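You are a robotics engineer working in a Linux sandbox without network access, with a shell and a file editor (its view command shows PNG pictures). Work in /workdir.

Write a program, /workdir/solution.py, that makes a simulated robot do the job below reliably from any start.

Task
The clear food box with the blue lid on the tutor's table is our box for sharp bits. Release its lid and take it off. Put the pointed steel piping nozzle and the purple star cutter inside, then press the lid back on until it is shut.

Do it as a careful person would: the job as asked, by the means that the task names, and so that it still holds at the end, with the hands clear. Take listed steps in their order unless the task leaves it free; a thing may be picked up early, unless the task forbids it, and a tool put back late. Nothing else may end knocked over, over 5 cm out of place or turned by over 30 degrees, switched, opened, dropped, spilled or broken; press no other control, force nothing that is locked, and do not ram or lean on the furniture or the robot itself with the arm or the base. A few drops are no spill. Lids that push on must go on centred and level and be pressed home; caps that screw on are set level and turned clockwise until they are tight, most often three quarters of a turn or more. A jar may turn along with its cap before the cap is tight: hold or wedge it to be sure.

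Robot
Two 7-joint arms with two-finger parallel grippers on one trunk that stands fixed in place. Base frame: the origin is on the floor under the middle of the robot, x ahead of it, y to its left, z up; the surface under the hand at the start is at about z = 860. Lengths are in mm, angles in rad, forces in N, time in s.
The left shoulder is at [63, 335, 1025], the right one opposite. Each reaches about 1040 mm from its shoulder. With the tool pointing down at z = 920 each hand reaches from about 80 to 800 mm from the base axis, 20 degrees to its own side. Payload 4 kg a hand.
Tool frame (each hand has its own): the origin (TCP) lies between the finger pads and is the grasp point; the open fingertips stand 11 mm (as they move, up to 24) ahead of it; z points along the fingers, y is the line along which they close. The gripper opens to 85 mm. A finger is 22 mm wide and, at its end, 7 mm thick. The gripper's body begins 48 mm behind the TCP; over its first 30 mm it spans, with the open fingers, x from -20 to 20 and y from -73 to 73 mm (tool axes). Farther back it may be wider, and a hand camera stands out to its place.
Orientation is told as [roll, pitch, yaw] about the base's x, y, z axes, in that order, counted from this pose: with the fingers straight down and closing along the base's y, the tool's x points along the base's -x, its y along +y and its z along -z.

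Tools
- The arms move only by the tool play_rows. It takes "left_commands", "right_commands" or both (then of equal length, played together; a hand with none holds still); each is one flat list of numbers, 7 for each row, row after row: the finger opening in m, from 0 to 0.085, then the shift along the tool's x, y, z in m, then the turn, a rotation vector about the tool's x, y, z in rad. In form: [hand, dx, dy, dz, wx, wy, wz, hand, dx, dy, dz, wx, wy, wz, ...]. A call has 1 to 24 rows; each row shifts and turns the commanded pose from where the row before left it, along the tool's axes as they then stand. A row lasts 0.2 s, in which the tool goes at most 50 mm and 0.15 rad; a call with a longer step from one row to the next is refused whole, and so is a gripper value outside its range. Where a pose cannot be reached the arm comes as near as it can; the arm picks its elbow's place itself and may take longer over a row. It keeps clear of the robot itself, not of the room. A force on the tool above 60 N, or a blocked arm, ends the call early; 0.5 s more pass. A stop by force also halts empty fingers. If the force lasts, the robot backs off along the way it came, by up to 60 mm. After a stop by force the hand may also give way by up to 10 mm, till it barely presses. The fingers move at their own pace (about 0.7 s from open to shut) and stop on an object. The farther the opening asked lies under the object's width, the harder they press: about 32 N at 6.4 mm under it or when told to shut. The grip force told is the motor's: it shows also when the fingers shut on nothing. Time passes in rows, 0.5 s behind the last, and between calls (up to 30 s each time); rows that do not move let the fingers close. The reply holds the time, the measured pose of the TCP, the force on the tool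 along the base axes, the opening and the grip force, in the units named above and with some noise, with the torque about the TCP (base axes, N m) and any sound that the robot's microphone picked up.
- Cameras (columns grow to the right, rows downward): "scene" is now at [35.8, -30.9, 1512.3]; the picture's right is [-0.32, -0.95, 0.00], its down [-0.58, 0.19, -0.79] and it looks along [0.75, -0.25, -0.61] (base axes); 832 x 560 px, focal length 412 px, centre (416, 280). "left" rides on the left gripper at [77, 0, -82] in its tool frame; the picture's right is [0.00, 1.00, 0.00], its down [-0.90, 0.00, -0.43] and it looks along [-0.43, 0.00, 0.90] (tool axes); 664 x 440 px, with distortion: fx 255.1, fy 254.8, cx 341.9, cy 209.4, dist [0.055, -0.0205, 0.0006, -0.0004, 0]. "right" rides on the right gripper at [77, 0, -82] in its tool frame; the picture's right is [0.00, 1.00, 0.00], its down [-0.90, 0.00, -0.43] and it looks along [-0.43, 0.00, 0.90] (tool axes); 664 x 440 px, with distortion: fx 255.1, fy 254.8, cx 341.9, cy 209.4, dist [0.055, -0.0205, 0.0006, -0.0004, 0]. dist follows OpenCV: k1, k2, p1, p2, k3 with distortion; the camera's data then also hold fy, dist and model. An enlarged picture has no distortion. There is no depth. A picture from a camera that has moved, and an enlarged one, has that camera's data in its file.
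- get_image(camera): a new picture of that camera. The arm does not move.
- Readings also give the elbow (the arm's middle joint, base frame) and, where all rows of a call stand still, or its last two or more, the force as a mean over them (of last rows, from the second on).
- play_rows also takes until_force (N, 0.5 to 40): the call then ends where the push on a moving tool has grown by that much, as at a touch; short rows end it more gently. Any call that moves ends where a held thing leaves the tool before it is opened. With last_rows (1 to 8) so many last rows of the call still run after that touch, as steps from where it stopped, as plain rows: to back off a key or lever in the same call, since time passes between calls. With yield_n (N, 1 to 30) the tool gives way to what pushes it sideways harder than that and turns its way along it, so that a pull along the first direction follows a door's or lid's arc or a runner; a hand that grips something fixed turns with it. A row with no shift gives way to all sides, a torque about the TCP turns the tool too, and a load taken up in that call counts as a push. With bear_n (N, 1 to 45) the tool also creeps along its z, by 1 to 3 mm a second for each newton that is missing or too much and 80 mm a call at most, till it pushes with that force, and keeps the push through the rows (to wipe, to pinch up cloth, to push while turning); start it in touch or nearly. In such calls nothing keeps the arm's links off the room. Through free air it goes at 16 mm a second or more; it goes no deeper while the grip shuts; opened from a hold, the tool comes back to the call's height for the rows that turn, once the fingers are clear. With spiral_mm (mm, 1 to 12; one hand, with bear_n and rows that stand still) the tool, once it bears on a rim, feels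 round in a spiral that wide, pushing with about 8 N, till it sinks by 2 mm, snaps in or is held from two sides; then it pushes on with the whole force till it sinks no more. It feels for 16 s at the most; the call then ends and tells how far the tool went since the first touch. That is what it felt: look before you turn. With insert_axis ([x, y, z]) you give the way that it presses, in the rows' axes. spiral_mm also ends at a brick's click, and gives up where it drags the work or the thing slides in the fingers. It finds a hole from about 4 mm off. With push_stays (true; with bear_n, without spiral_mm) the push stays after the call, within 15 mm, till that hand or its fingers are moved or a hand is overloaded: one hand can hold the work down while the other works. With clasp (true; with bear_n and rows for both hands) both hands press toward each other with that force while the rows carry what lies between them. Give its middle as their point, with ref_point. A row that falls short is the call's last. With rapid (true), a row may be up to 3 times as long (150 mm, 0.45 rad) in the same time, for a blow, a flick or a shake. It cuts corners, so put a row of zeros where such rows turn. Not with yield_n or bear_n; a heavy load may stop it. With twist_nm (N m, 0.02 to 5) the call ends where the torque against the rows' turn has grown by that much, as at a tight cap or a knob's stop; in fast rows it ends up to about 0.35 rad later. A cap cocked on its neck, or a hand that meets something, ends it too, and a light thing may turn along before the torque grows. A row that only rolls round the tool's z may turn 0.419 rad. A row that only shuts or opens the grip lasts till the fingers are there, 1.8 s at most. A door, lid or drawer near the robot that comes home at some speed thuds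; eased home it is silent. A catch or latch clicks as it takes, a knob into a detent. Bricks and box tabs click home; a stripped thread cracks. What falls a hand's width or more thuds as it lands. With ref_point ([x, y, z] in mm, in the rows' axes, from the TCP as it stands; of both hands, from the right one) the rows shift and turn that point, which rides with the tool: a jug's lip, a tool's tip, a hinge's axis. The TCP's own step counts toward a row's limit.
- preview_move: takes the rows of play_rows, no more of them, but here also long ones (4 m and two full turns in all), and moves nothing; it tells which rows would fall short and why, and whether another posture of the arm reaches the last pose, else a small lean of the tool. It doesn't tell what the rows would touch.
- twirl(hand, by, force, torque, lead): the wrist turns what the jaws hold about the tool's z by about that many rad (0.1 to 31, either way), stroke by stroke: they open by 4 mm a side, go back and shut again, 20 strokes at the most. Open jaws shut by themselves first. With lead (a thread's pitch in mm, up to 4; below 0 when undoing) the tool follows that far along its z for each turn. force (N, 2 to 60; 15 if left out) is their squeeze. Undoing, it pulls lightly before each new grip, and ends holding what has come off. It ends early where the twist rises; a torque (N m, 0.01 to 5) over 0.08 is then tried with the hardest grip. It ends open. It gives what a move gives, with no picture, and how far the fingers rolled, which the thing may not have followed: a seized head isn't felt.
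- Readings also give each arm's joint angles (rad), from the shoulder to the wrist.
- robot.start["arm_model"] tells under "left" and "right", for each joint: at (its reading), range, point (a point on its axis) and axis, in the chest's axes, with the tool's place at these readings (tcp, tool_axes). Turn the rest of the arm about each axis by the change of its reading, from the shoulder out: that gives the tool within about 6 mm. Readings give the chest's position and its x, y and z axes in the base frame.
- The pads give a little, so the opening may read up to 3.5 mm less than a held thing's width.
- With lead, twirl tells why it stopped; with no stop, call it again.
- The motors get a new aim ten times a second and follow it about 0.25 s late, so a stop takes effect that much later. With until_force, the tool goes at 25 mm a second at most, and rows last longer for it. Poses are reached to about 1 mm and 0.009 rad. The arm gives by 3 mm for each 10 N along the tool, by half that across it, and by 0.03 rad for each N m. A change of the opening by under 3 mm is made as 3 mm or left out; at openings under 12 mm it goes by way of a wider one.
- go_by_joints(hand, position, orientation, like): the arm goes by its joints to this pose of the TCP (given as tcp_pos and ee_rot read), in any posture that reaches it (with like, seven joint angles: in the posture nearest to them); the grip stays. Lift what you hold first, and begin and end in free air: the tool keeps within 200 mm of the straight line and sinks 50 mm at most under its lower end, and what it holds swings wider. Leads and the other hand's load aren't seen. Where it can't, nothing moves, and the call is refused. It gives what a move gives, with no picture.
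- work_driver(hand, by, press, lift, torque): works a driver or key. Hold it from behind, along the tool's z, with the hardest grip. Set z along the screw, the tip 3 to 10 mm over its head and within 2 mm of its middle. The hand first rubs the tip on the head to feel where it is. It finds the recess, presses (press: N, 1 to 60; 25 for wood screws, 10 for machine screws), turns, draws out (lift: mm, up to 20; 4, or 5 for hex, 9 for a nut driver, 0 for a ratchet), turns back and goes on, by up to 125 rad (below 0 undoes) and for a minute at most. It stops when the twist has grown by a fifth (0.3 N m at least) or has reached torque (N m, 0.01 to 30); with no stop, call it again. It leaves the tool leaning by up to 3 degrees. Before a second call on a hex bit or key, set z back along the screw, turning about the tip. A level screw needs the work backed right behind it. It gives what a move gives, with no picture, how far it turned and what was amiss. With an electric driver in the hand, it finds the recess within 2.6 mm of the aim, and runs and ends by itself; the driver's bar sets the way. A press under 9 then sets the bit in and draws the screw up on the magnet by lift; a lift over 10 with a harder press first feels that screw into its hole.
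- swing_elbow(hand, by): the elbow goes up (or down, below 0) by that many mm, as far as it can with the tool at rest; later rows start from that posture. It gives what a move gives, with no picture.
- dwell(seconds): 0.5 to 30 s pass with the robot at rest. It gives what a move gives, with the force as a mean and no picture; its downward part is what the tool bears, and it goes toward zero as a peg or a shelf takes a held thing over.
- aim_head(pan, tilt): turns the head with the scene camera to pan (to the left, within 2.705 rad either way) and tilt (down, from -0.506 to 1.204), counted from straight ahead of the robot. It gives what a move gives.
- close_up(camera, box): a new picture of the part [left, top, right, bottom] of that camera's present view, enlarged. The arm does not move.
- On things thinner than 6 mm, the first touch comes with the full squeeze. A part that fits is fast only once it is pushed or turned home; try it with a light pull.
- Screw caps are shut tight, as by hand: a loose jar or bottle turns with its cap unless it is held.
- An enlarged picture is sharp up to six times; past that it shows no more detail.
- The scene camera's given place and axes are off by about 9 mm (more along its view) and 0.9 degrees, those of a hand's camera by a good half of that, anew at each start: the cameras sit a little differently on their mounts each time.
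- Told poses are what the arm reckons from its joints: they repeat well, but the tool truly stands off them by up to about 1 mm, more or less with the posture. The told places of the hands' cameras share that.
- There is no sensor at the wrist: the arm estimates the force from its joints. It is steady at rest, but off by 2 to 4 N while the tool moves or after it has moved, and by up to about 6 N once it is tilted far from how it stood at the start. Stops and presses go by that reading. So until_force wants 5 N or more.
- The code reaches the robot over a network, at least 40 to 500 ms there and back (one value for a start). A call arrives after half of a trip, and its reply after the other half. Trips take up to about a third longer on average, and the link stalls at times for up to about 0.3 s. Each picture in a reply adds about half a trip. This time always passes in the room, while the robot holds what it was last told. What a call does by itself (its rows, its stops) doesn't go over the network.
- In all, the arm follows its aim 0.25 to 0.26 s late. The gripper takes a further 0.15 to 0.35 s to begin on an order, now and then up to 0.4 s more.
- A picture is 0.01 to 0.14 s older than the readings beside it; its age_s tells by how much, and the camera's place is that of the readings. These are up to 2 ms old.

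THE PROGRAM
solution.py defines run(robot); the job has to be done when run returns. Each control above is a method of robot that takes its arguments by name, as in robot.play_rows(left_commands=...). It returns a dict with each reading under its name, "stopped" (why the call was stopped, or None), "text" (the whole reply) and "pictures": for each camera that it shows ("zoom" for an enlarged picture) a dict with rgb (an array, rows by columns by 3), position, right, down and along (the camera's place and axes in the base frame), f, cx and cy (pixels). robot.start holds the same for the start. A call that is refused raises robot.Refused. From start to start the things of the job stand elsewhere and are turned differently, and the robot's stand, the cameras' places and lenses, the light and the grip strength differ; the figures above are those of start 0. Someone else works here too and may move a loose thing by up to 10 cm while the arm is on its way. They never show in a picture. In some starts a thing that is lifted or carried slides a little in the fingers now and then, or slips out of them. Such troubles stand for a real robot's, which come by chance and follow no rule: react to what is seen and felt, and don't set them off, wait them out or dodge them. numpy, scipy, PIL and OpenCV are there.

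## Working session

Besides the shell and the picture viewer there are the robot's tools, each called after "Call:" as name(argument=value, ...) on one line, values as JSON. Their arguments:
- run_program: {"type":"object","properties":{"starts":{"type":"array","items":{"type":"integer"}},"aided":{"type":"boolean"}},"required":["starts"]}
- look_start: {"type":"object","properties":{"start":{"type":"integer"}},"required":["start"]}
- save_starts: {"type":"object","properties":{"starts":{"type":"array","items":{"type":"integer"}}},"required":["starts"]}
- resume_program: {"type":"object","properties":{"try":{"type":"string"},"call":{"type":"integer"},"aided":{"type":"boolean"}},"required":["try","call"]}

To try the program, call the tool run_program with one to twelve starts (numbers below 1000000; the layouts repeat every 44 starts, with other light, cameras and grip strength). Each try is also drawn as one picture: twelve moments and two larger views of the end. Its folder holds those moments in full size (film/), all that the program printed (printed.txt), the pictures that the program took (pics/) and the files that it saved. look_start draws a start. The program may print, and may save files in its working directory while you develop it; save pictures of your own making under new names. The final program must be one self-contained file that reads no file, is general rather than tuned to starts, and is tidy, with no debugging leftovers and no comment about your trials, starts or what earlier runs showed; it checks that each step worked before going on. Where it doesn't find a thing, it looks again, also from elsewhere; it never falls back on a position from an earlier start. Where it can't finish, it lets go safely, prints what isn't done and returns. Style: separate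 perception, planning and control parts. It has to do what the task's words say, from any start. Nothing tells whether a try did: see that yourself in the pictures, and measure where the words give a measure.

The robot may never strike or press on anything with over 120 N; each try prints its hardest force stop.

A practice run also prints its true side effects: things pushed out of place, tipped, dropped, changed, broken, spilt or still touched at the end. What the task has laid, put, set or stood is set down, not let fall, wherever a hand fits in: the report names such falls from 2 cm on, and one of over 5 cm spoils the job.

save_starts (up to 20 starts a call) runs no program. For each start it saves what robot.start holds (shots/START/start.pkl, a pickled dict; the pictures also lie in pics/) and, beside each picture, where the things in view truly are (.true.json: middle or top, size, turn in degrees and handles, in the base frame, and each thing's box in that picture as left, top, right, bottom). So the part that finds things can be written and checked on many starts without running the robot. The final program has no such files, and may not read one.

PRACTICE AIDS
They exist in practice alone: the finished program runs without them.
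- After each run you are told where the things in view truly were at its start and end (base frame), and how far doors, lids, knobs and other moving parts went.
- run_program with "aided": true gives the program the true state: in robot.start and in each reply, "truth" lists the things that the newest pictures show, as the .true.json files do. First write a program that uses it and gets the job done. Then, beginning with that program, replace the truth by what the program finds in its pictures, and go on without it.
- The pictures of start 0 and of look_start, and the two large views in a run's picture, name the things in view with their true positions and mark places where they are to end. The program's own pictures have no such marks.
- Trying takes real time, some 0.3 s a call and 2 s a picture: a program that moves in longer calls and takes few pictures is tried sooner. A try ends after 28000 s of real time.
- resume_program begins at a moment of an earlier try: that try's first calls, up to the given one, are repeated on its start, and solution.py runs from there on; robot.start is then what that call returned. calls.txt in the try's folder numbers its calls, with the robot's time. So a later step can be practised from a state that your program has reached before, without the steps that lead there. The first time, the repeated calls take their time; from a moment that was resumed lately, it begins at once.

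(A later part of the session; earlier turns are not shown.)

View /tmp/m.png

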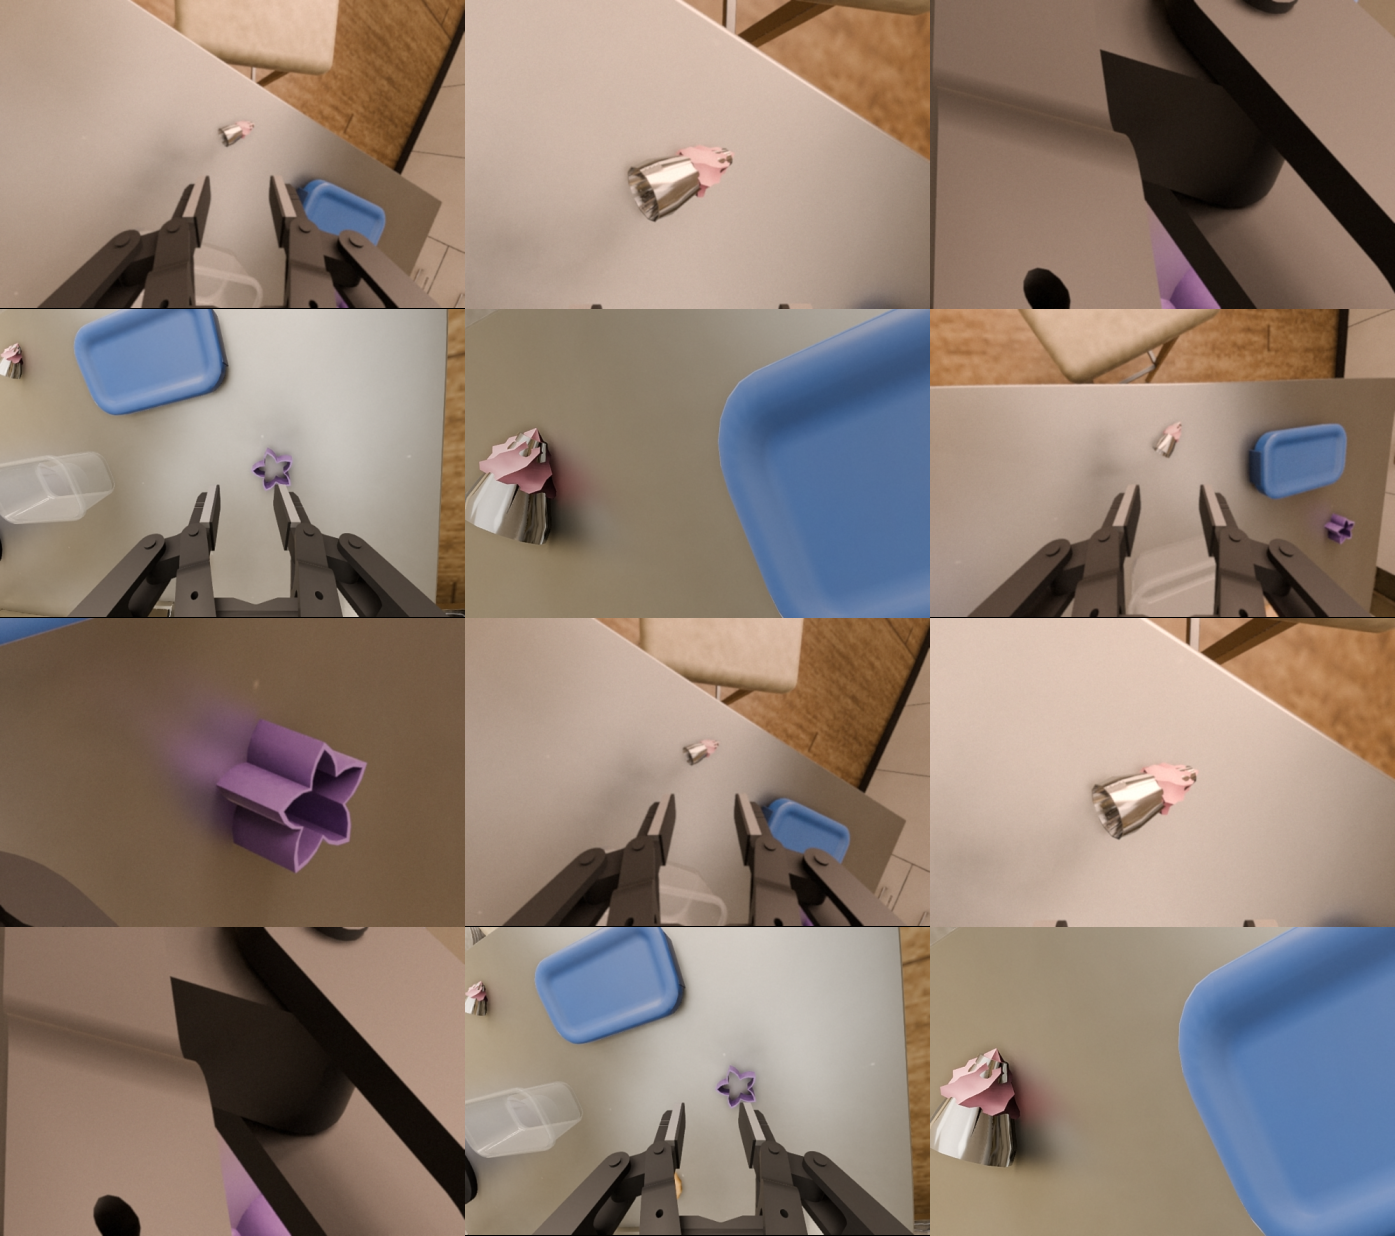

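```bash
cd /workdir && wc -l src/*.py && cat src/b_perception.py
```

```text
   264 src/a_geometry.py
   648 src/b_perception.py
   671 src/c_planning.py
   119 src/d_control.py
   574 src/e_job.py
  2276 total


# =====================================================================================
# Perception
# =====================================================================================

class View:
    """A picture without distortion or colour cast, and the pose of its camera."""

    def __init__(self, camera, picture, mount, table):
        self.camera = camera
        self.f = float(picture['f'])
        self.centre = np.array([picture['cx'], picture['cy']]) - 0.5
        self.rgb = np.asarray(picture['rgb'], np.float32)
        if picture.get('dist') is not None:
            ideal = np.array([[self.f, 0, self.centre[0]], [0, self.f, self.centre[1]], [0, 0, 1]])
            lens = ideal.copy()
            lens[1, 1] = picture.get('fy', self.f)
            maps = cv2.initUndistortRectifyMap(lens, np.array(picture['dist'], float), None, ideal,
                                               self.rgb.shape[1::-1], cv2.CV_32FC1)
            self.rgb = cv2.remap(self.rgb, *maps, cv2.INTER_LINEAR, borderMode=cv2.BORDER_REPLICATE)
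        self.size = np.array(self.rgb.shape[1::-1])
        axes = np.column_stack([picture['right'], picture['down'], picture['along']])
        self.told = pose(picture['position'], Rotation.from_matrix(axes).as_matrix())
        self.pose = self.told @ mount
        cast = self.colour_cast(table)
        self.rgb = np.minimum(self.rgb / cast, 255 / cast.max())  # Glare stays white.
        logs = np.log(cv2.GaussianBlur(self.rgb, (0, 0), 0.7) + 15)
        self.red = logs[..., 0] - logs[..., 1]
        self.blue = logs[..., 2] - logs[..., 1]

    def colour_cast(self, table):
        """The tint of the grey table top."""
        grid = cuboid(np.linspace(-0.7, 0.9, 70) * TABLE_HALF[0],
                      np.linspace(-0.8, 0.8, 120) * TABLE_HALF[1], [0])
        colours = self.sample(self.rgb, apply(table, grid)[None])[0] + 1
        tints = colours / colours[:, 1:2]
        grey = (colours[:, 1] > 70) & (colours.max(1) < 250) & (np.abs(np.log(tints)).max(1) < 0.17)
        return np.median(tints[grey], 0) if grey.sum() > 20 else np.ones(3, np.float32)

    def pixels(self, in_camera):
        return self.centre + self.f * in_camera[..., :2] / np.maximum(in_camera[..., 2:], 1.0)

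    def project(self, points):
        return self.pixels(apply(inverse(self.pose), points))

    def shows(self, points):
        pixels = self.project(points)
        return ((pixels >= 0) & (pixels < self.size - 1)).all(-1)

    def ray(self, pixel):
        direction = self.pose[:3, :3] @ np.r_[(pixel - self.centre) / self.f, 1]
        return self.pose[:3, 3], direction / np.linalg.norm(direction)

    def sample(self, image, points):
        pixels = self.project(points).astype(np.float32)
        return cv2.remap(image, pixels[..., 0], pixels[..., 1], cv2.INTER_LINEAR)

    def mask(self, shape, T):
        """Where a shape at this pose lies in the picture."""
        mask = np.zeros(self.rgb.shape[:2], np.float32)
        for part in shape:
            part = apply(inverse(self.pose) @ T, part)
            if (part[:, 2] > 20).any():
                pixels = np.clip(self.pixels(part[part[:, 2] > 20]), -1e4, 1e4)
                cv2.fillConvexPoly(mask, cv2.convexHull(pixels.round().astype(np.int32)), 1.0)
        return mask


def ramp(values, low, high):
    return np.clip((values - low) / (high - low), 0, 1).astype(np.float32)


def lid_colour(view):
    return ramp(view.blue - view.red, 0.05, 0.14) * ramp(view.red, 0.0, -0.03)


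def star_colour(view):
    return (ramp(view.blue, 0.05, 0.18) * ramp(view.red, -0.02, 0.04)
            * ramp(view.blue - view.red, -0.03, 0.04))


def icing_colour(view):
    return (ramp(view.red, 0.04, 0.15) * ramp(view.blue, -0.04, 0.02)
            * ramp(view.red - view.blue, 0.0, 0.06) * ramp(view.rgb[..., 0], 40, 70))


def tan_colour(view):
    return ramp(view.red - view.blue, 0.07, 0.2) * ramp(view.blue, -0.02, -0.06)


def dark_colour(view):
    return ramp(view.rgb.max(-1), 120, 70)


def centroid(image):
    moments = cv2.moments(image)
    return np.array([moments['m10'], moments['m01']]) / max(moments['m00'], 1e-6)


def plane_grid(half, step):
    xs, ys = (np.arange(-int(h / step), int(h / step) + 1) * step for h in half)
    return np.stack([*np.meshgrid(xs, ys, indexing='ij'), np.zeros((len(xs), len(ys)))], -1)


def patch_scores(view, colour, table, z, outline, bands, step, yaw=0.0):
    """For each place on the table, how well a colour fills an outline at height z and ends there.

    bands are two ranges of distance from the outline: the one to be filled and the one to be free.
    """
    grid = plane_grid(TABLE_HALF + 100, step)
    chart = view.sample(colour, apply(table @ shift(z=z), grid))
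    cells = plane_grid([np.hypot(*outline[:2]) + bands[1][1]] * 2, step)
    distance = rounded_distance(apply(turn(z=-yaw), cells), *outline)
    inside, outside = ((distance >= low) & (distance <= high) for low, high in bands)
    kernel = (inside / inside.sum() - outside / outside.sum()).astype(np.float32)
    on_table = rounded_distance(grid, *TABLE_HALF, 0) < 25 - 0.8 * outline[1]
    return on_table * cv2.filter2D(chart, -1, kernel, borderType=cv2.BORDER_CONSTANT)


def peaks(scores, table, step, least, count=1):
    """The best few places that score at least so much, as poses on the table."""
    grid = plane_grid(TABLE_HALF + 100, step)
    places = []
    while len(places) < count and scores.max() >= least:
        top = grid[scores >= scores.max() - 1e-3]
        place = top[len(top) // 2]
        places.append(table @ shift(*place))
        scores = np.where(np.linalg.norm(grid - place, axis=-1) < 50, 0, scores)
    return places


def find_table(view, guess):
    """The table top, from where it ends against the wooden floor."""
    step = 5.0
    grid = plane_grid(TABLE_HALF + 350, step)
    cells = plane_grid(TABLE_HALF + 60, step)
    distance = rounded_distance(cells, *TABLE_HALF, 0)
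    free_edges = cells[..., 0] > 100 - TABLE_HALF[0]
    kernel = (np.sign(distance) * (np.abs(distance) < 50) * free_edges).astype(np.float32)
    floor = ramp(view.red - view.blue, 0.12, 0.3)
    found = []
    for yaw in np.radians(np.arange(-20, 20.1, 0.5)):
        frame = guess @ turn(z=yaw)
        scores = cv2.filter2D(view.sample(floor, apply(frame, grid)), -1, kernel,
                              borderType=cv2.BORDER_CONSTANT) / (kernel > 0).sum()
        found.append((scores.max(), frame @ shift(*grid.reshape(-1, 3)[scores.argmax()])))
    score, table = max(found, key=lambda entry: entry[0])
    return table if score > 0.25 else None


def find_cake(view, table):
    """The cake, by its black board and the bluish tier on it."""
    board = patch_scores(view, dark_colour(view), table, 12, (122,) * 3, [(-18, -3), (6, 22)], 3.0)
    bluish = ramp(view.blue - view.red, 0.03, 0.1)
    tier = patch_scores(view, bluish, table, 70, (95,) * 3, [(-95, -10), (100, 110)], 3.0)
    samples = partial(outline_samples, view, CAKE_SHAPE[:1], covers=CAKE_SHAPE[1:])
    for rough in peaks(board * ramp(tier, 0, 0.3), table, 3.0, 0.1):
        return fit_outline(view, -view.rgb.mean(-1), samples, rough, ON_A_LEVEL, 20.0).pose
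    return None


def find_cookie(view, table):
    scores = patch_scores(view, tan_colour(view), table, 6, (35,) * 3, [(-35, -4), (6, 16)], 2.0)
    return next(iter(peaks(scores, table, 2.0, 0.45)), None)


def off_cake(view, scene):
    if scene.cake is None:
        return np.float32(1)
    return 1 - view.mask(CAKE_SHAPE[1:], scene.cake)


def along_polygon(corners, spacing):
    """Evenly spaced points round a polygon, and the number of the side that each lies on."""
    sides = np.roll(corners, -1, 0) - corners
    ends = np.r_[0, np.cumsum(np.linalg.norm(sides, axis=1))]
    along = np.arange(spacing / 2, ends[-1], spacing)
    side = np.searchsorted(ends, along) - 1
    return corners[side] + sides[side] * ((along - ends[side]) / np.diff(ends)[side])[:, None], side


def outline_samples(view, shape, T, spacing=2.0, covers=()):
    """Points of a shape that lie on its outline in the picture, and the outline's normals there.

    covers are further parts that only hide some of the outline.
    """
    to_camera = inverse(view.pose) @ T
    hulls = []
    for part in (*shape, *covers):
        pixels = view.pixels(apply(to_camera, part))
        order = cv2.convexHull(pixels.astype(np.float32), returnPoints=False)[:, 0]
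        sides = np.roll(pixels[order], -1, 0) - pixels[order]
        normals = sides[:, ::-1] * [1, -1] / (np.linalg.norm(sides, axis=1, keepdims=True) + 1e-9)
        hulls.append((part[order], normals, (pixels[order] * normals).sum(1)))
    all_points, all_normals = [], []
    for corners, normals, _ in hulls[:len(shape)]:
        points, side = along_polygon(corners, spacing)
        just_outside = view.pixels(apply(to_camera, points)) + 0.3 * normals[side]
        free = np.all([(just_outside @ n.T - d).max(1) > 0 for _, n, d in hulls], 0)
        all_points.append(points[free])
        all_normals.append(normals[side][free])
    return np.vstack(all_points), np.vstack(all_normals)


def profiles(image, pixels, normals, offsets):
    """The image along each normal; not a number outside the picture."""
    grid = (pixels[:, None] + offsets[:, None] * normals[:, None]).astype(np.float32)
    return cv2.remap(image, grid[..., 0], grid[..., 1], cv2.INTER_LINEAR, borderValue=np.nan)


def steepest_fall(image, pixels, normals, reach):
    """How far out along each normal the image falls most steeply, and how steeply."""
    offsets = np.arange(-reach - 1, reach + 1.01, 0.5)
    values = profiles(image, pixels, normals, offsets)
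    fall = np.nan_to_num(values[:, :-2] - values[:, 2:])
    peak = fall[:, 1:-1].argmax(1) + 1
    before, top, after = (fall[np.arange(len(peak)), peak + k] for k in (-1, 0, 1))
    fine = np.clip((after - before) / np.maximum(2 * top - before - after, 1e-6), -2, 2)
    return offsets[peak + 1] + 0.25 * fine, top


@dataclass
class Sighting:
    """A shape fitted to a picture: its pose, and the outline points that support it."""
    view: View
    pose: np.ndarray
    points: np.ndarray
    normals: np.ndarray
    pixels: np.ndarray
    support: float


ON_A_LEVEL = np.array([100, 100, 1e-3, 1e-5, 1e-5, 1.0])
ANYHOW = np.array([100, 100, 20, 0.15, 0.15, 1.0])
UNTURNED = np.array([100, 100, 20, 0.15, 0.15, 1e-5])


def fit_outline(view, image, samples, guess, freedom, reach):
    """Move a thing from a guess, as far as freedom lets it, until its outline lies on the edges.

    samples gives the outline's points and normals for a pose; the image falls along the normals.
    """
    T = guess
    scale = view.f / np.linalg.norm(view.pose[:3, 3] - guess[:3, 3])
    for span in np.maximum(np.array([1, 1, 0.6, 0.35, 0.2, 0, 0]) * reach * scale, max(2.0, 1.5 * scale)):
        points, normals = samples(T)
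        to_camera = inverse(view.pose) @ T
        local = apply(to_camera, points)
        pixels, depth = view.pixels(local), np.maximum(local[:, 2:], 1.0)
        offsets, fall = steepest_fall(image, pixels, normals, span)
        edge = fall > max(3.0, 0.3 * np.percentile(fall, 85))
        slope = np.column_stack([normals, -(normals * local[:, :2] / depth).sum(1)])
        slope = slope * view.f / depth @ to_camera[:3, :3]
        jacobian = np.hstack([slope, np.cross(points, slope)])
        strayed, step = step_of(inverse(guess) @ T), np.zeros(6)
        for width in (span, span / 2, span / 3, span / 4):
            weights = edge / (1 + ((offsets - jacobian @ step) / width) ** 2) ** 2
            step = np.linalg.solve(jacobian.T @ (jacobian * weights[:, None]) + np.diag(freedom ** -2),
                                   jacobian.T @ (weights * offsets) - strayed / freedom ** 2)
        T = T @ nudge(step)
    good = edge & (np.abs(offsets - jacobian @ step) < max(1.0, scale))
    found = pixels + offsets[:, None] * normals
    return Sighting(view, T, points[good], normals[good], found[good], good.mean())


def fit_lid(view, guess, freedom):
    """Glare may pale the lid and the table may look bluish, so the fit is tried in several ways."""
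    blueness = cv2.GaussianBlur(np.maximum(view.rgb[..., 2] - view.rgb[..., 0], -3), (0, 0), 0.7)
    pale, deep = (level * np.tanh(blueness / level) for level in (22, 60))
    samples = partial(outline_samples, view, LID_SHAPE, covers=LID_FLAPS)
    roughs = [fit_outline(view, image, samples, guess, freedom, reach).pose
              for image, reach in ((pale, 12.0), (deep, 12.0), (pale, 4.0))]
    return max((fit_outline(view, deep, samples, rough, freedom, 2.0) for rough in roughs),
               key=lambda sighting: sighting.support)


def on_level(sighting, z):
    """The pose of a sighted lid that is known to lie level, with its skirt z over the table."""
    view = sighting.view
    place = at_height(view.ray(view.project(sighting.pose[:3, 3])), TABLE_Z + z)
    rough = upright(*place, yaw_of(sighting.pose))
    return rough if view.camera == 'scene' else fit_lid(view, rough, ON_A_LEVEL).pose


def spot_lid(view, scene, z):
    """Roughly where the lid is, if its skirt is about z over the table."""
    blue = lid_colour(view) * off_cake(view, scene)
    yaws = np.radians(np.arange(0, 180, 6))
    scores = [patch_scores(view, blue, scene.table, z + 10, (85, 49, 29), [(-49, -3), (6, 26)], 4.0, yaw)
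              for yaw in yaws]
    best = np.argmax(np.max(scores, (1, 2)))
    places = peaks(scores[best], scene.table, 4.0, 0.3)
    return places[0] @ upright(0, 0, z, yaws[best]) if places else None


def line_chart(view, frame, half, step):
    """The fine lines in a level plane, as complex numbers with twice their normal's angle.

    Faint lines count as much as strong ones, and dark or coloured things do not count.
    """
    grey = view.rgb.mean(-1)
    plain = (grey > 0.4 * np.percentile(grey, 70)) & (np.abs(view.red - view.blue) < 0.15)
    plain = cv2.erode(plain.astype(np.float32), np.ones((7, 7)))
    places = apply(frame, plane_grid(half, step))
    scale = view.f / np.linalg.norm(view.pose[:3, 3] - frame[:3, 3])
    lightness = cv2.GaussianBlur(np.log(grey + 15), (0, 0), max(0.7, 0.5 * step * scale))
    along_x, along_y = np.gradient(view.sample(lightness, places), step)
    slope = along_x + 1j * along_y
    return slope ** 2 / (np.abs(slope) ** 2 + 0.006 ** 2) * view.sample(plain, places)


def band_scores(chart, outline, width, step, yaw):
    """For each place, how well lines run along a band inside an outline, and not just outside it."""
    distance = rounded_distance(apply(turn(z=-yaw), plane_grid([92, 92], step)), *outline)
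    band = ramp(distance, 1, -0.5) * ramp(distance, -width - 1, -width + 0.5)
    beyond = (distance > 2) & (distance < 6)
    along_x, along_y = np.gradient(distance, step)
< truncated lines 326-359 >
....08)
    return fit_outline(view, purple, partial(outline_samples, view, shape, spacing=1.5), guess, ON_A_LEVEL, 4.0)


def spot_icings(view, scene, least, count=1):
    """The rays to what looks most like the pink icing on the nozzle."""
    pink = icing_colour(view) * off_cake(view, scene)
    scores = patch_scores(view, pink, scene.table, 22, (8,) * 3, [(-8, 0), (14, 24)], 2.0)
    return [view.ray(icing_middle(view, place)) for place in peaks(scores, scene.table, 2.0, least, count)]


def icing_middle(view, place):
    """The middle of the icing's outline.

    Bright light leaves only a trace of its colour; a trace that is dim is its reflection in the table.
    """
    near, around = (view.mask([cuboid([-half, half], [-half, half], [8, 36])], place) > 0 for half in (18, 30))
    light, red, blue = (cv2.GaussianBlur(image, (0, 0), 1) - np.median(image[around])
                        for image in (view.rgb[..., 0], view.red, view.blue))
    pink = near & (red > np.where(light > 0, 0.04, 0.12)) & (blue > -0.02)
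    count, patches, facts, _ = cv2.connectedComponentsWithStats(np.uint8(pink))
    if count == 1:
        return view.project(place[:3, 3] + ICING_Z * UP)
    areas = facts[1:, cv2.CC_STAT_AREA]
    outline = cv2.convexHull(cv2.findNonZero(np.uint8(np.r_[False, areas > 0.1 * areas.max()][patches])))
    return centroid(cv2.fillConvexPoly(np.zeros(patches.shape, np.float32), outline, 1.0))


def lying_nozzle(view, icing):
    """The pose of a nozzle on its side, turned about its icing until the steel's outline lies on edges."""
    grey = cv2.GaussianBlur(np.log(view.rgb.mean(-1) + 15), (0, 0), 1.0)
    reach = max(1.0, view.f / np.linalg.norm(view.pose[:3, 3] - icing))

    def support(T):
        points, normals = outline_samples(view, LYING_STEEL, T, 1.5, LYING_ICING)
        pixels = view.project(apply(T, points))
        falls = [steepest_fall(image, pixels, normals, reach)[1] for image in (grey, -grey)]
        return np.tanh(np.maximum(*falls) / 0.06).mean()

    under = icing - LYING_ICING_Z * UP
    return max((upright(*under, yaw) @ shift(x=-LYING_ICING_X) for yaw in np.radians(np.arange(0, 360, 2))),
               key=support)


def at_height(ray, z):
    origin, direction = ray
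    return origin + direction * (z - origin[2]) / direction[2]


def meeting_point(rays):
    """The point nearest to all rays, and how far it lies from the farthest."""
    across = [np.eye(3) - np.outer(direction, direction) for _, direction in rays]
    point = np.linalg.lstsq(sum(across), sum(a @ ray[0] for a, ray in zip(across, rays)), rcond=None)[0]
    return point, max(np.linalg.norm(a @ (point - ray[0])) for a, ray in zip(across, rays))


def solve_mount(sightings, lid, lid_spread, mount_spread, pixel_spread=1.0):
    """How a camera truly sits on its mount, from its sightings of the shut lid.

    Returns the mount's correction, the lid's pose and the misfit in pixels.
    """
    spread = np.r_[mount_spread, lid_spread, np.tile([0.3] * 3 + [0.002] * 3, len(sightings))]

    def unpack(values):
        values = values * spread
        return nudge(values[:6]), lid @ upright(*values[6:8], 0, values[8]), values[9:].reshape(-1, 6)

    def misfits(values, wobbly=True):
        mount, lid_pose, wobbles = unpack(values)
        errors = []
        for sighting, wobble in zip(sightings, wobbles):
            same_way = sighting.pose[:3, 0] @ lid[:3, 0] > 0
            camera = sighting.view.told @ mount @ nudge(wobble * wobbly)
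            local = apply(inverse(camera) @ lid_pose @ turn(z=0 if same_way else np.pi), sighting.points)
            errors.append(((sighting.view.pixels(local) - sighting.pixels) * sighting.normals).sum(1))
        return np.concatenate(errors)

    best = least_squares(lambda values: np.r_[misfits(values) / pixel_spread, values], np.zeros(len(spread))).x
    return *unpack(best)[:2], np.sqrt(np.mean(misfits(best, wobbly=False) ** 2))


class Eyes:
    """Takes pictures and finds the things in them: roughly in a wide one, then in an enlarged one."""

    def __init__(self, body, scene):
        self.body, self.scene = body, scene
        self.mounts = {camera: np.eye(4) for camera in ('scene', *HANDS)}

    def look(self, camera):
        picture = self.body.call('get_image', camera=camera)['pictures'][camera]
        return View(camera, picture, self.mounts[camera], self.scene.table)

    def enlarge(self, view, T, half_sizes):
        """A close-up of a block around a pose."""
        pixels = view.project(apply(T, cuboid(*[(-half, half) for half in half_sizes])))
        low, high = pixels.min(0), pixels.max(0)
        half = view.size * np.clip(((high - low) / view.size).max() / 2, 1 / 12, 1 / 2)
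        if half[0] > 0.4 * view.size[0]:
            return view
        middle = np.clip((low + high) / 2, half, view.size - half)
        box = [int(round(edge)) for edge in (*(middle - half), *(middle + half))]
        picture = self.body.call('close_up', camera=view.camera, box=box)['pictures']['zoom']
        return View(view.camera, picture, self.mounts[view.camera], self.scene.table)

    def lid(self, view, z, freedom):
        """A sighting of the lid, whose skirt is about z over the table, or None."""
        guesses = [T for T in (self.scene.lid, spot_lid(view, self.scene, z)) if T is not None]
        if not guesses:
            return None
        blue = lid_colour(view) * off_cake(view, self.scene) + 0.05
        rough = max((fit_lid(view, guess, freedom) for guess in guesses),
                    key=lambda fit: fit.support * (blue * view.mask(LID_SHAPE, fit.pose)).sum()).pose
        sighting = fit_lid(self.enlarge(view, raised(rough, 5), (105, 65, 15)), rough, freedom)
        plausible = -25 < sighting.pose[2, 3] - TABLE_Z < 110 and tilt_of(sighting.pose) < 0.9
        return sighting if plausible and sighting.support > 0.5 else None

    def box(self, view, last):
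        """The pose of the open box, where it last was unless it shows better nearby, or None."""
        around = self.enlarge(view, raised(last, RIM_Z), (200, 170, 0))
        here, here_score = spot_box(around, last, 6, 0.06, 1.0)
        there, there_score = spot_box(around, last, 120, 0.7, 1.0)
        if there_score > max(0.29, 1.2 * here_score):
            here = there
        elif here_score < 0.22:
            return None
        return spot_box(self.enlarge(view, raised(here, RIM_Z), (94, 58, 0)), here, 3, 0.035, 0.25)[0]

    def star(self, view, ground_along):
        """The pose of the star and whether it is tipped, or None. ground_along tells what it rests on."""
        for rough in spot_stars(view, self.scene, 0.03, 3):
            near = self.enlarge(view, raised(rough, 20), (45, 45, 20))
            for place in spot_stars(near, self.scene, 0.08):
                ray = near.ray(near.project(place[:3, 3] + STAR_HEIGHT / 2 * UP))
                ground = TABLE_Z + ground_along(ray)
                place = upright(*at_height(ray, ground + STAR_HEIGHT / 2)[:2], ground)
                flat, tipped = (fit_star(near, place, shape) for shape in (STAR_SHAPE, TIPPED_STAR_SHAPE))
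                best = max(flat, tipped, key=lambda sighting: sighting.support)
                if best.support > 0.4:
                    return best.pose, best is tipped
        return None

    def icing(self, view):
        """A close-up of the nozzle and the ray to its icing, or None."""
        doubtful = None
        for rough in spot_icings(view, self.scene, 0.05, 3):
            near = self.enlarge(view, pose(at_height(rough, TABLE_Z + 22)), (42, 42, 10))
            for ray in spot_icings(near, self.scene, 0.55):
                return near, ray
            for ray in spot_icings(near, self.scene, 0.33):
                doubtful = doubtful or (near, ray)
        return doubtful


class Tracker:
    """Keeps the scene up to date from what is seen and heard."""

    def __init__(self, body, eyes, scene):
        self.body, self.eyes, self.scene = body, eyes, scene
        self.unmeasured = [*HANDS, 'scene']
        self.icing_rays = []

    @property
    def lid_shut(self):
        """The lid starts shut; it pops whenever it lets go and snaps whenever it shuts."""
        return [sound for sound in ['snap', *self.body.sounds] if sound in ('pop', 'snap')][-1] == 'snap'

    def measure_hand_camera(self, hand, sightings):
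        """Set a hand's camera right, and with it the lid's pose, from several sightings of the shut lid.

        One sighting that does not agree with the others is left out.
        """
        if None in sightings:
            raise Trouble(f'the {hand} hand does not see the lid')
        solve = partial(solve_mount, lid=levelled(sightings[-1].pose, LID_SHUT_Z),
                        lid_spread=[30, 30, 0.2], mount_spread=[6, 6, 8] + [0.01] * 3)
        mount, lid, misfit = solve(sightings)
        if misfit > 0.8:
            mount, lid, misfit = min(map(solve, itertools.combinations(sightings, len(sightings) - 1)),
                                     key=lambda solution: solution[2])
        if misfit > 2:
            raise Trouble(f'the views of the {hand} hand do not agree')
        self.eyes.mounts[hand] = mount
        self.scene.lid, self.scene.box = lid, levelled(lid, 0)
        self.unmeasured.remove(hand)

    def measure_head_camera(self, sighting):
        """Set the head's camera right, so that it sees the shut lid where the hands do."""
        if sighting is not None:
            self.eyes.mounts['scene'] = solve_mount([sighting], self.scene.lid, [0.3, 0.3, 0.003],
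                                                    [7, 7, 11] + [0.01] * 3, 15.0)[0]
        self.unmeasured.remove('scene')

    def locate_bystanders(self, view):
        """Note the things that have no part in the job and are to be kept clear of."""
        for name, finder in [('cake', find_cake), ('cookie', find_cookie)]:
            found = finder(view, self.scene.table)
            if found is not None:
                setattr(self.scene, name, found)

    def locate(self, name, view):
        """Look for a thing in a picture and note its pose. Returns whether it was seen.

        The head sees less exactly than the hands; the loose lid apart, it only tells what was moved.
        """
        finders = dict(lid=self.lid_pose, box=self.box_pose, star=self.star_pose, nozzle=self.nozzle_pose)
        found = finders[name](view)
        if found is None:
            return False
        last = getattr(self.scene, name)
        if last is not None and name != 'nozzle':
            flat_star = name == 'star' and name not in self.scene.tipped
            found = turned_like(found, last, 5 if flat_star else 2)
        if last is not None and view.camera == 'scene' and (name != 'lid' or self.lid_shut):
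            distance, angle = apart(found, last)
            if distance < 10 and angle < 0.2:
                return True
        if name != 'box':
            setattr(self.scene, name, found)
        if name == 'box' or name == 'lid' and self.shows_box(found):
            self.scene.place_box(found)
        return True

    def shows_box(self, lid):
        """Whether the lid's place is the best that is known of the box's."""
        return self.lid_shut or lid_is_seated(lid) or lid_is_aloft(lid) and not over_box(self.scene, lid)

    def check_boxed(self, name, view):
        """Count a sharp bit as boxed if a hand's look from above shows it on the box's floor."""
        self.scene.boxed |= {name}
        self.icing_rays = []
        self.locate('box', view)
        if not (self.locate(name, view) and over_box(self.scene, getattr(self.scene, name), 5)):
            self.scene.boxed -= {name}

    def lid_pose(self, view):
        """A lid that is shut, or lies on the table, is level at a known height; else it may lie anyhow."""
        if self.lid_shut:
            trusted = view.camera in HANDS and not self.unmeasured
            sighting = self.eyes.lid(view, LID_SHUT_Z, ON_A_LEVEL if trusted else ANYHOW)
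            return sighting and on_level(sighting, LID_SHUT_Z)
        sighting = self.eyes.lid(view, np.clip(self.scene.lid[2, 3] - TABLE_Z, 20, 50), ANYHOW)
        if sighting and lid_is_parked(replace(self.scene, lid=sighting.pose)):
            return on_level(sighting, LID_PARKED_Z)
        return sighting and sighting.pose

    def box_pose(self, view):
        return self.eyes.box(view, self.scene.box)

    def ground_along(self, name, ray):
        """How high over the table the ground is on which a sharp bit is seen along a ray."""
        on_lid = LID_PARKED_Z + LID_DISH_Z
        if lid_is_parked(self.scene) and over_lid(self.scene, pose(at_height(ray, TABLE_Z + on_lid + 10)), -4):
            return on_lid
        return BOX_FLOOR_Z * (name in self.scene.boxed)

    def star_pose(self, view):
        seen = self.eyes.star(view, partial(self.ground_along, 'star'))
        if seen is None:
            return None
        self.note_tipped('star', seen[1])
        return seen[0]

    def note_tipped(self, name, tipped):
        self.scene.tipped = self.scene.tipped | {name} if tipped else self.scene.tipped - {name}

    def nozzle_pose(self, view):
        """Two looks from one hand tell the icing's height, and so whether the nozzle stands or lies."""
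        seen = self.eyes.icing(view)
        if seen is None:
            return None
        near, ray = seen
        floor = TABLE_Z + self.ground_along('nozzle', ray)
        self.icing_rays = [*self.icing_rays, ray][-2:] if view.camera in HANDS else []
        if len(self.icing_rays) == 2:
            icing, miss = meeting_point(self.icing_rays)
            if miss < 2.5 and 0 < icing[2] - floor < ICING_Z + 10:
                self.note_tipped('nozzle', icing[2] - floor < (ICING_Z + LYING_ICING_Z) / 2)
        if 'nozzle' in self.scene.tipped:
            return lying_nozzle(near, at_height(ray, floor + LYING_ICING_Z))
        return upright(*at_height(ray, floor + ICING_Z)[:2], floor)

    def lid_has_swung(self, hand):
        """Whether the fingers are shut one above the other on the loose lid, but no longer across its edge."""
        on_lid = self.body.holds(hand) and abs(self.body.tool(hand)[2, 1]) > 0.5 and not self.lid_shut
        return on_lid and abs(self.body.gap(hand) - 20.5) > 2.2

    def lid_in_hand(self, hand, grip):
        """The tool's pose in the frame of the lid that it holds. Glare can feign a slight turn of it."""
        if self.lid_has_swung(hand):
            raise Trouble('the lid has swung in the fingers')
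        view, guess = self.eyes.look(hand), self.body.tool(hand) @ inverse(grip)
        sighting = fit_lid(view, guess, ANYHOW)
        if abs(yaw_of(inverse(guess) @ sighting.pose)) < 0.055:
            sighting = fit_lid(view, guess, UNTURNED)
        if sighting.support < 0.3:
            raise Trouble('the lid is not seen in the hand')
        return inverse(sighting.pose) @ self.body.tool(hand)
```

```bash
cd /workdir && sed -n 322,362p src/b_perception.py && cat dev/icing_set.py && cat dev/reg.py && cat dev/pics_of.py 2>/dev/null || ls dev
```

```text
def spot_box(view, guess, reach, swing, step):
    """The clear box within reach and swing of a guess, by the lines of its flange, and a score."""
    chart = line_chart(view, guess @ shift(z=FLANGE_Z), [reach + 92] * 2, step)
    places = plane_grid([reach] * 2, step)
    best = guess, 0.0
    for yaw in np.linspace(-swing, swing, 2 * int(swing * 50 / step) + 1):
        scores = band_scores(chart, FLANGE, FLANGE_WIDTH, step, yaw)
        if scores.max() > best[1]:
            best = guess @ upright(*places.reshape(-1, 3)[scores.argmax()], yaw), scores.max()
    return best


def spot_stars(view, scene, least, count=1):
    """The places that look most like the star. From straight above only its thin rim is purple."""
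    purple = cv2.dilate(star_colour(view) * off_cake(view, scene), np.ones((3, 3)))
    scores = patch_scores(view, purple, scene.table, STAR_HEIGHT / 2, (27,) * 3, [(-27, -2), (10, 22)], 2.0)
    return peaks(scores, scene.table, 2.0, least, count)


def fit_star(view, rough, shape):
    """Turn a shape until it covers the purple blob near a rough pose best, then fit its outline."""
    around = view.mask([cuboid([-45, 45], [-45, 45], [0, 40])], rough)
    contours = cv2.findContours((star_colour(view) * around > 0.4).astype(np.uint8),
                                cv2.RETR_EXTERNAL, cv2.CHAIN_APPROX_SIMPLE)[0]
    blob = cv2.drawContours(np.zeros_like(around), contours, -1, 1.0, cv2.FILLED)
    middle = at_height(view.ray(centroid(blob)), rough[2, 3] + np.vstack(shape)[:, 2].mean())
    guesses = [upright(*middle[:2], rough[2, 3], yaw) for yaw in np.radians(np.arange(0, 180, 6))]
    guess = min(guesses, key=lambda T: np.abs(view.mask(shape, T) - blob).sum())
    purple = 100 * np.clip(view.blue, 0, 0.35) * ramp(view.red, -0.2, -0.08)
    return fit_outline(view, purple, partial(outline_samples, view, shape, spacing=1.5), guess, ON_A_LEVEL, 4.0)


def spot_icings(view, scene, least, count=1):
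    """The rays to what looks most like the pink icing on the nozzle."""
    pink = icing_colour(view) * off_cake(view, scene)
    scores = patch_scores(view, pink, scene.table, 22, (8,) * 3, [(-8, 0), (14, 24)], 2.0)
    return [view.ray(icing_middle(view, place)) for place in peaks(scores, scene.table, 2.0, least, count)]


from off import *
from pics_of import *
from reg import Replay
import multiprocessing as mp
def one(job):
    run,m,w,z=job
    tr=m['truth'].get('nozzle')
    if tr is None or abs(tr[3]-m['t'])>1.5 or np.allclose(m['mount'],np.eye(4)) or tr[0][2]>900: return None
    try:
        e=Replay(m,z); v=View(m['camera'],load(w),m['mount'],e.scene.table)
        r=e.icing(v)
    except Exception as ex: return None
    if r is None: return None
    near,ray=r
    pink = icing_colour(near) * off_cake(near, e.scene)
    scores = patch_scores(near, pink, e.scene.table, 22, (8,) * 3, [(-8, 0), (14, 24)], 2.0)
    place=peaks(scores,e.scene.table,2.0,0.3)[0]
    nr, around = (near.mask([cuboid([-half, half], [-half, half], [8, 36])], place) > 0 for half in (18, 30))
    ys,xs=np.nonzero(around); sl=(slice(ys.min(),ys.max()+1),slice(xs.min(),xs.max()+1))
    return dict(run=run,t=m['t'],cam=m['camera'],file=(z or [w])[0],truth=tr,rgb=near.rgb[sl].astype('u1'),red=near.red[sl].astype('f2'),blue=near.blue[sl].astype('f2'),near=nr[sl],around=around[sl],
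                off=np.array([xs.min(),ys.min()]),pose=near.pose,f=near.f,centre=near.centre,place=place,rough=near.project(place[:3,3]+ICING_Z*UP))
if __name__=='__main__':
    cv2.setNumThreads(1)
    runs=sorted(f[:-9] for f in glob.glob('runs/0[345]*/meta.pkl'))
    jobs=[]
    for r in runs:
        try: jobs+=[(r,m,w,z) for m,w,z in pics_of(r,'icing')]
        except Exception as ex: print(r,ex)
    print(len(jobs))
    with mp.Pool(2) as P: R=[r for r in P.map(one,jobs,8) if r]
    print(len(R)); pickle.dump(R,open('/tmp/icings.pkl','wb'))
"""reg.py kind out.pkl [glob...]: replay the recorded looks with the present perception"""
from off import *
from pics_of import *
import multiprocessing as mp
class Replay(Eyes):
    def __init__(s,m,zooms):
        s.scene=Scene(**m['scene']); s.mounts={m['camera']:m['mount']}; s.zooms=[View(m['camera'],load(z),m['mount'],s.scene.table) for z in zooms]
    def enlarge(s,view,T,half_sizes):
        px=view.project(apply(T,cuboid(*[(-h,h) for h in half_sizes]))); low,high=px.min(0),px.max(0)
        half=view.size*np.clip(((high-low)/view.size).max()/2,1/12,1/2)
        if half[0]>0.4*view.size[0]: return view
        mag=view.size[0]/2/half[0]
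        ok=[z for z in s.zooms if z.shows(T[:3,3]) and np.abs(z.project(T[:3,3])/z.size-0.5).max()<0.42 and 0.6<z.f/view.f/mag<1.6]
        return min(ok,key=lambda z:abs(np.log(z.f/view.f/mag))+np.abs(z.project(T[:3,3])/z.size-0.5).max(),default=view)
def one(job):
    run,m,w,z=job; e=Replay(m,z); v=View(m['camera'],load(w),m['mount'],e.scene.table); k=m['kind']
    name={'icing':'nozzle'}.get(k,k); tr=m['truth'].get(name); out=dict(run=run,t=round(m['t']),cam=m['camera'],w=w,z=z,truth=tr,err=None,cal=not np.allclose(m['mount'],np.eye(4)))
    args=m['args']
    if k=='lid' and (m['camera']=='scene' or not out['cal']): args=(args[0],ANYHOW)
    r=getattr(e,k)(v,*args)
    tol=10 if k=='lid' and m['camera']=='scene' else 1.5
    if r is None or tr is None or abs(tr[3]-m['t'])>tol: out['found']=r is not None; out['truth']=tr if tr and abs(tr[3]-m['t'])<=tol else None; return out
    out['found']=True; c=np.array(tr[0])
    if k=='lid':
        T=r.pose; out['support']=r.support; out['raw']=(r.pose[2,3],np.degrees(tilt_of(r.pose)))
        if tr[2]<1 and min(abs(c[2]-919),abs(c[2]-878))<1.1: T=on_level(r,round(c[2]-868))
        p=apply(T,np.array([0,0,8.]))
    elif k=='box': p=r[:3,3]+[0,0,30]
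    elif k=='star': p=r[0][:3,3]; p[2]=c[2]; out['tipped']=r[1]
    else: p=at_height(r[1],c[2]+3.5); p[2]=c[2]
    out['err']=p-c; return out
if __name__=='__main__':
    cv2.setNumThreads(1)
    kind,dest=sys.argv[1:3]; runs=sorted(sum((glob.glob(g) for g in sys.argv[3:] or ['runs/03[1245]_*']),[]))
    jobs=[(r,m,w,z) for r in runs for m,w,z in pics_of(r,kind)]
    with mp.Pool(2) as P: R=P.map(one,jobs,8)
    pickle.dump(R,open(dest,'wb'))
    for cam in ('scene','hand'):
        S=[r for r in R if (r['cam']=='scene')==(cam=='scene') and r['cal'] and r['truth']]
        E=np.array([np.linalg.norm(r['err']) for r in S if r['err'] is not None])
        print(kind,cam,len(S),'missed',sum(not r['found'] for r in S),'err pct',np.percentile(E,[50,90,98,100]).round(1))
    print('uncal missed',sum(not r['found'] for r in R if not r['cal']),'of',sum(not r['cal'] for r in R))
"""pics_of(run, kind): (meta, wide picture file, [zoom files after it])"""
import glob,json,pickle,numpy as np
def pics_of(run,kind=None):
    fs=sorted(glob.glob(run+'/pics/*.json'),key=lambda f:int(f.split('/')[-1].split('_')[0])); fs=[f for f in fs if '.true' not in f]
    J=[json.load(open(f)) for f in fs]; k=0; last=None; calls=open(run+'/calls.txt').read()
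    M=pickle.load(open(run+'/meta.pkl','rb'))
    if M and 'key' in M[0]:
        import cv2,os
        if not os.path.exists(run+'/keys.pkl'): pickle.dump({int(cv2.imread(f[:-5]+'.png').astype(np.int64).sum()):f[:-5]+'.png' for f in fs},open(run+'/keys.pkl','wb'))
        K=pickle.load(open(run+'/keys.pkl','rb'))
    for m in M:
        if 'key' in m:
            if kind in (None,m['kind']) and m['key'] in K: yield m,K[m['key']],[K[z] for z in m['zoom_keys'] if z in K]
            continue
        for i in range(k,len(fs)):
            if m['camera'] in fs[i].split('/')[-1] and np.abs(np.array(J[i]['position'])-m['told'][:3,3]).max()<0.02 and np.abs(np.array(J[i]['along'])-m['told'][:3,2]).max()<1e-3:
                k=i;break
        else: continue
        z=[]
        for f in fs[k+1:]:
            if 'zoom' not in f: break
            z.append(f[:-5]+'.png')
        if kind in (None,m['kind']): yield m,fs[k][:-5]+'.png',z
```

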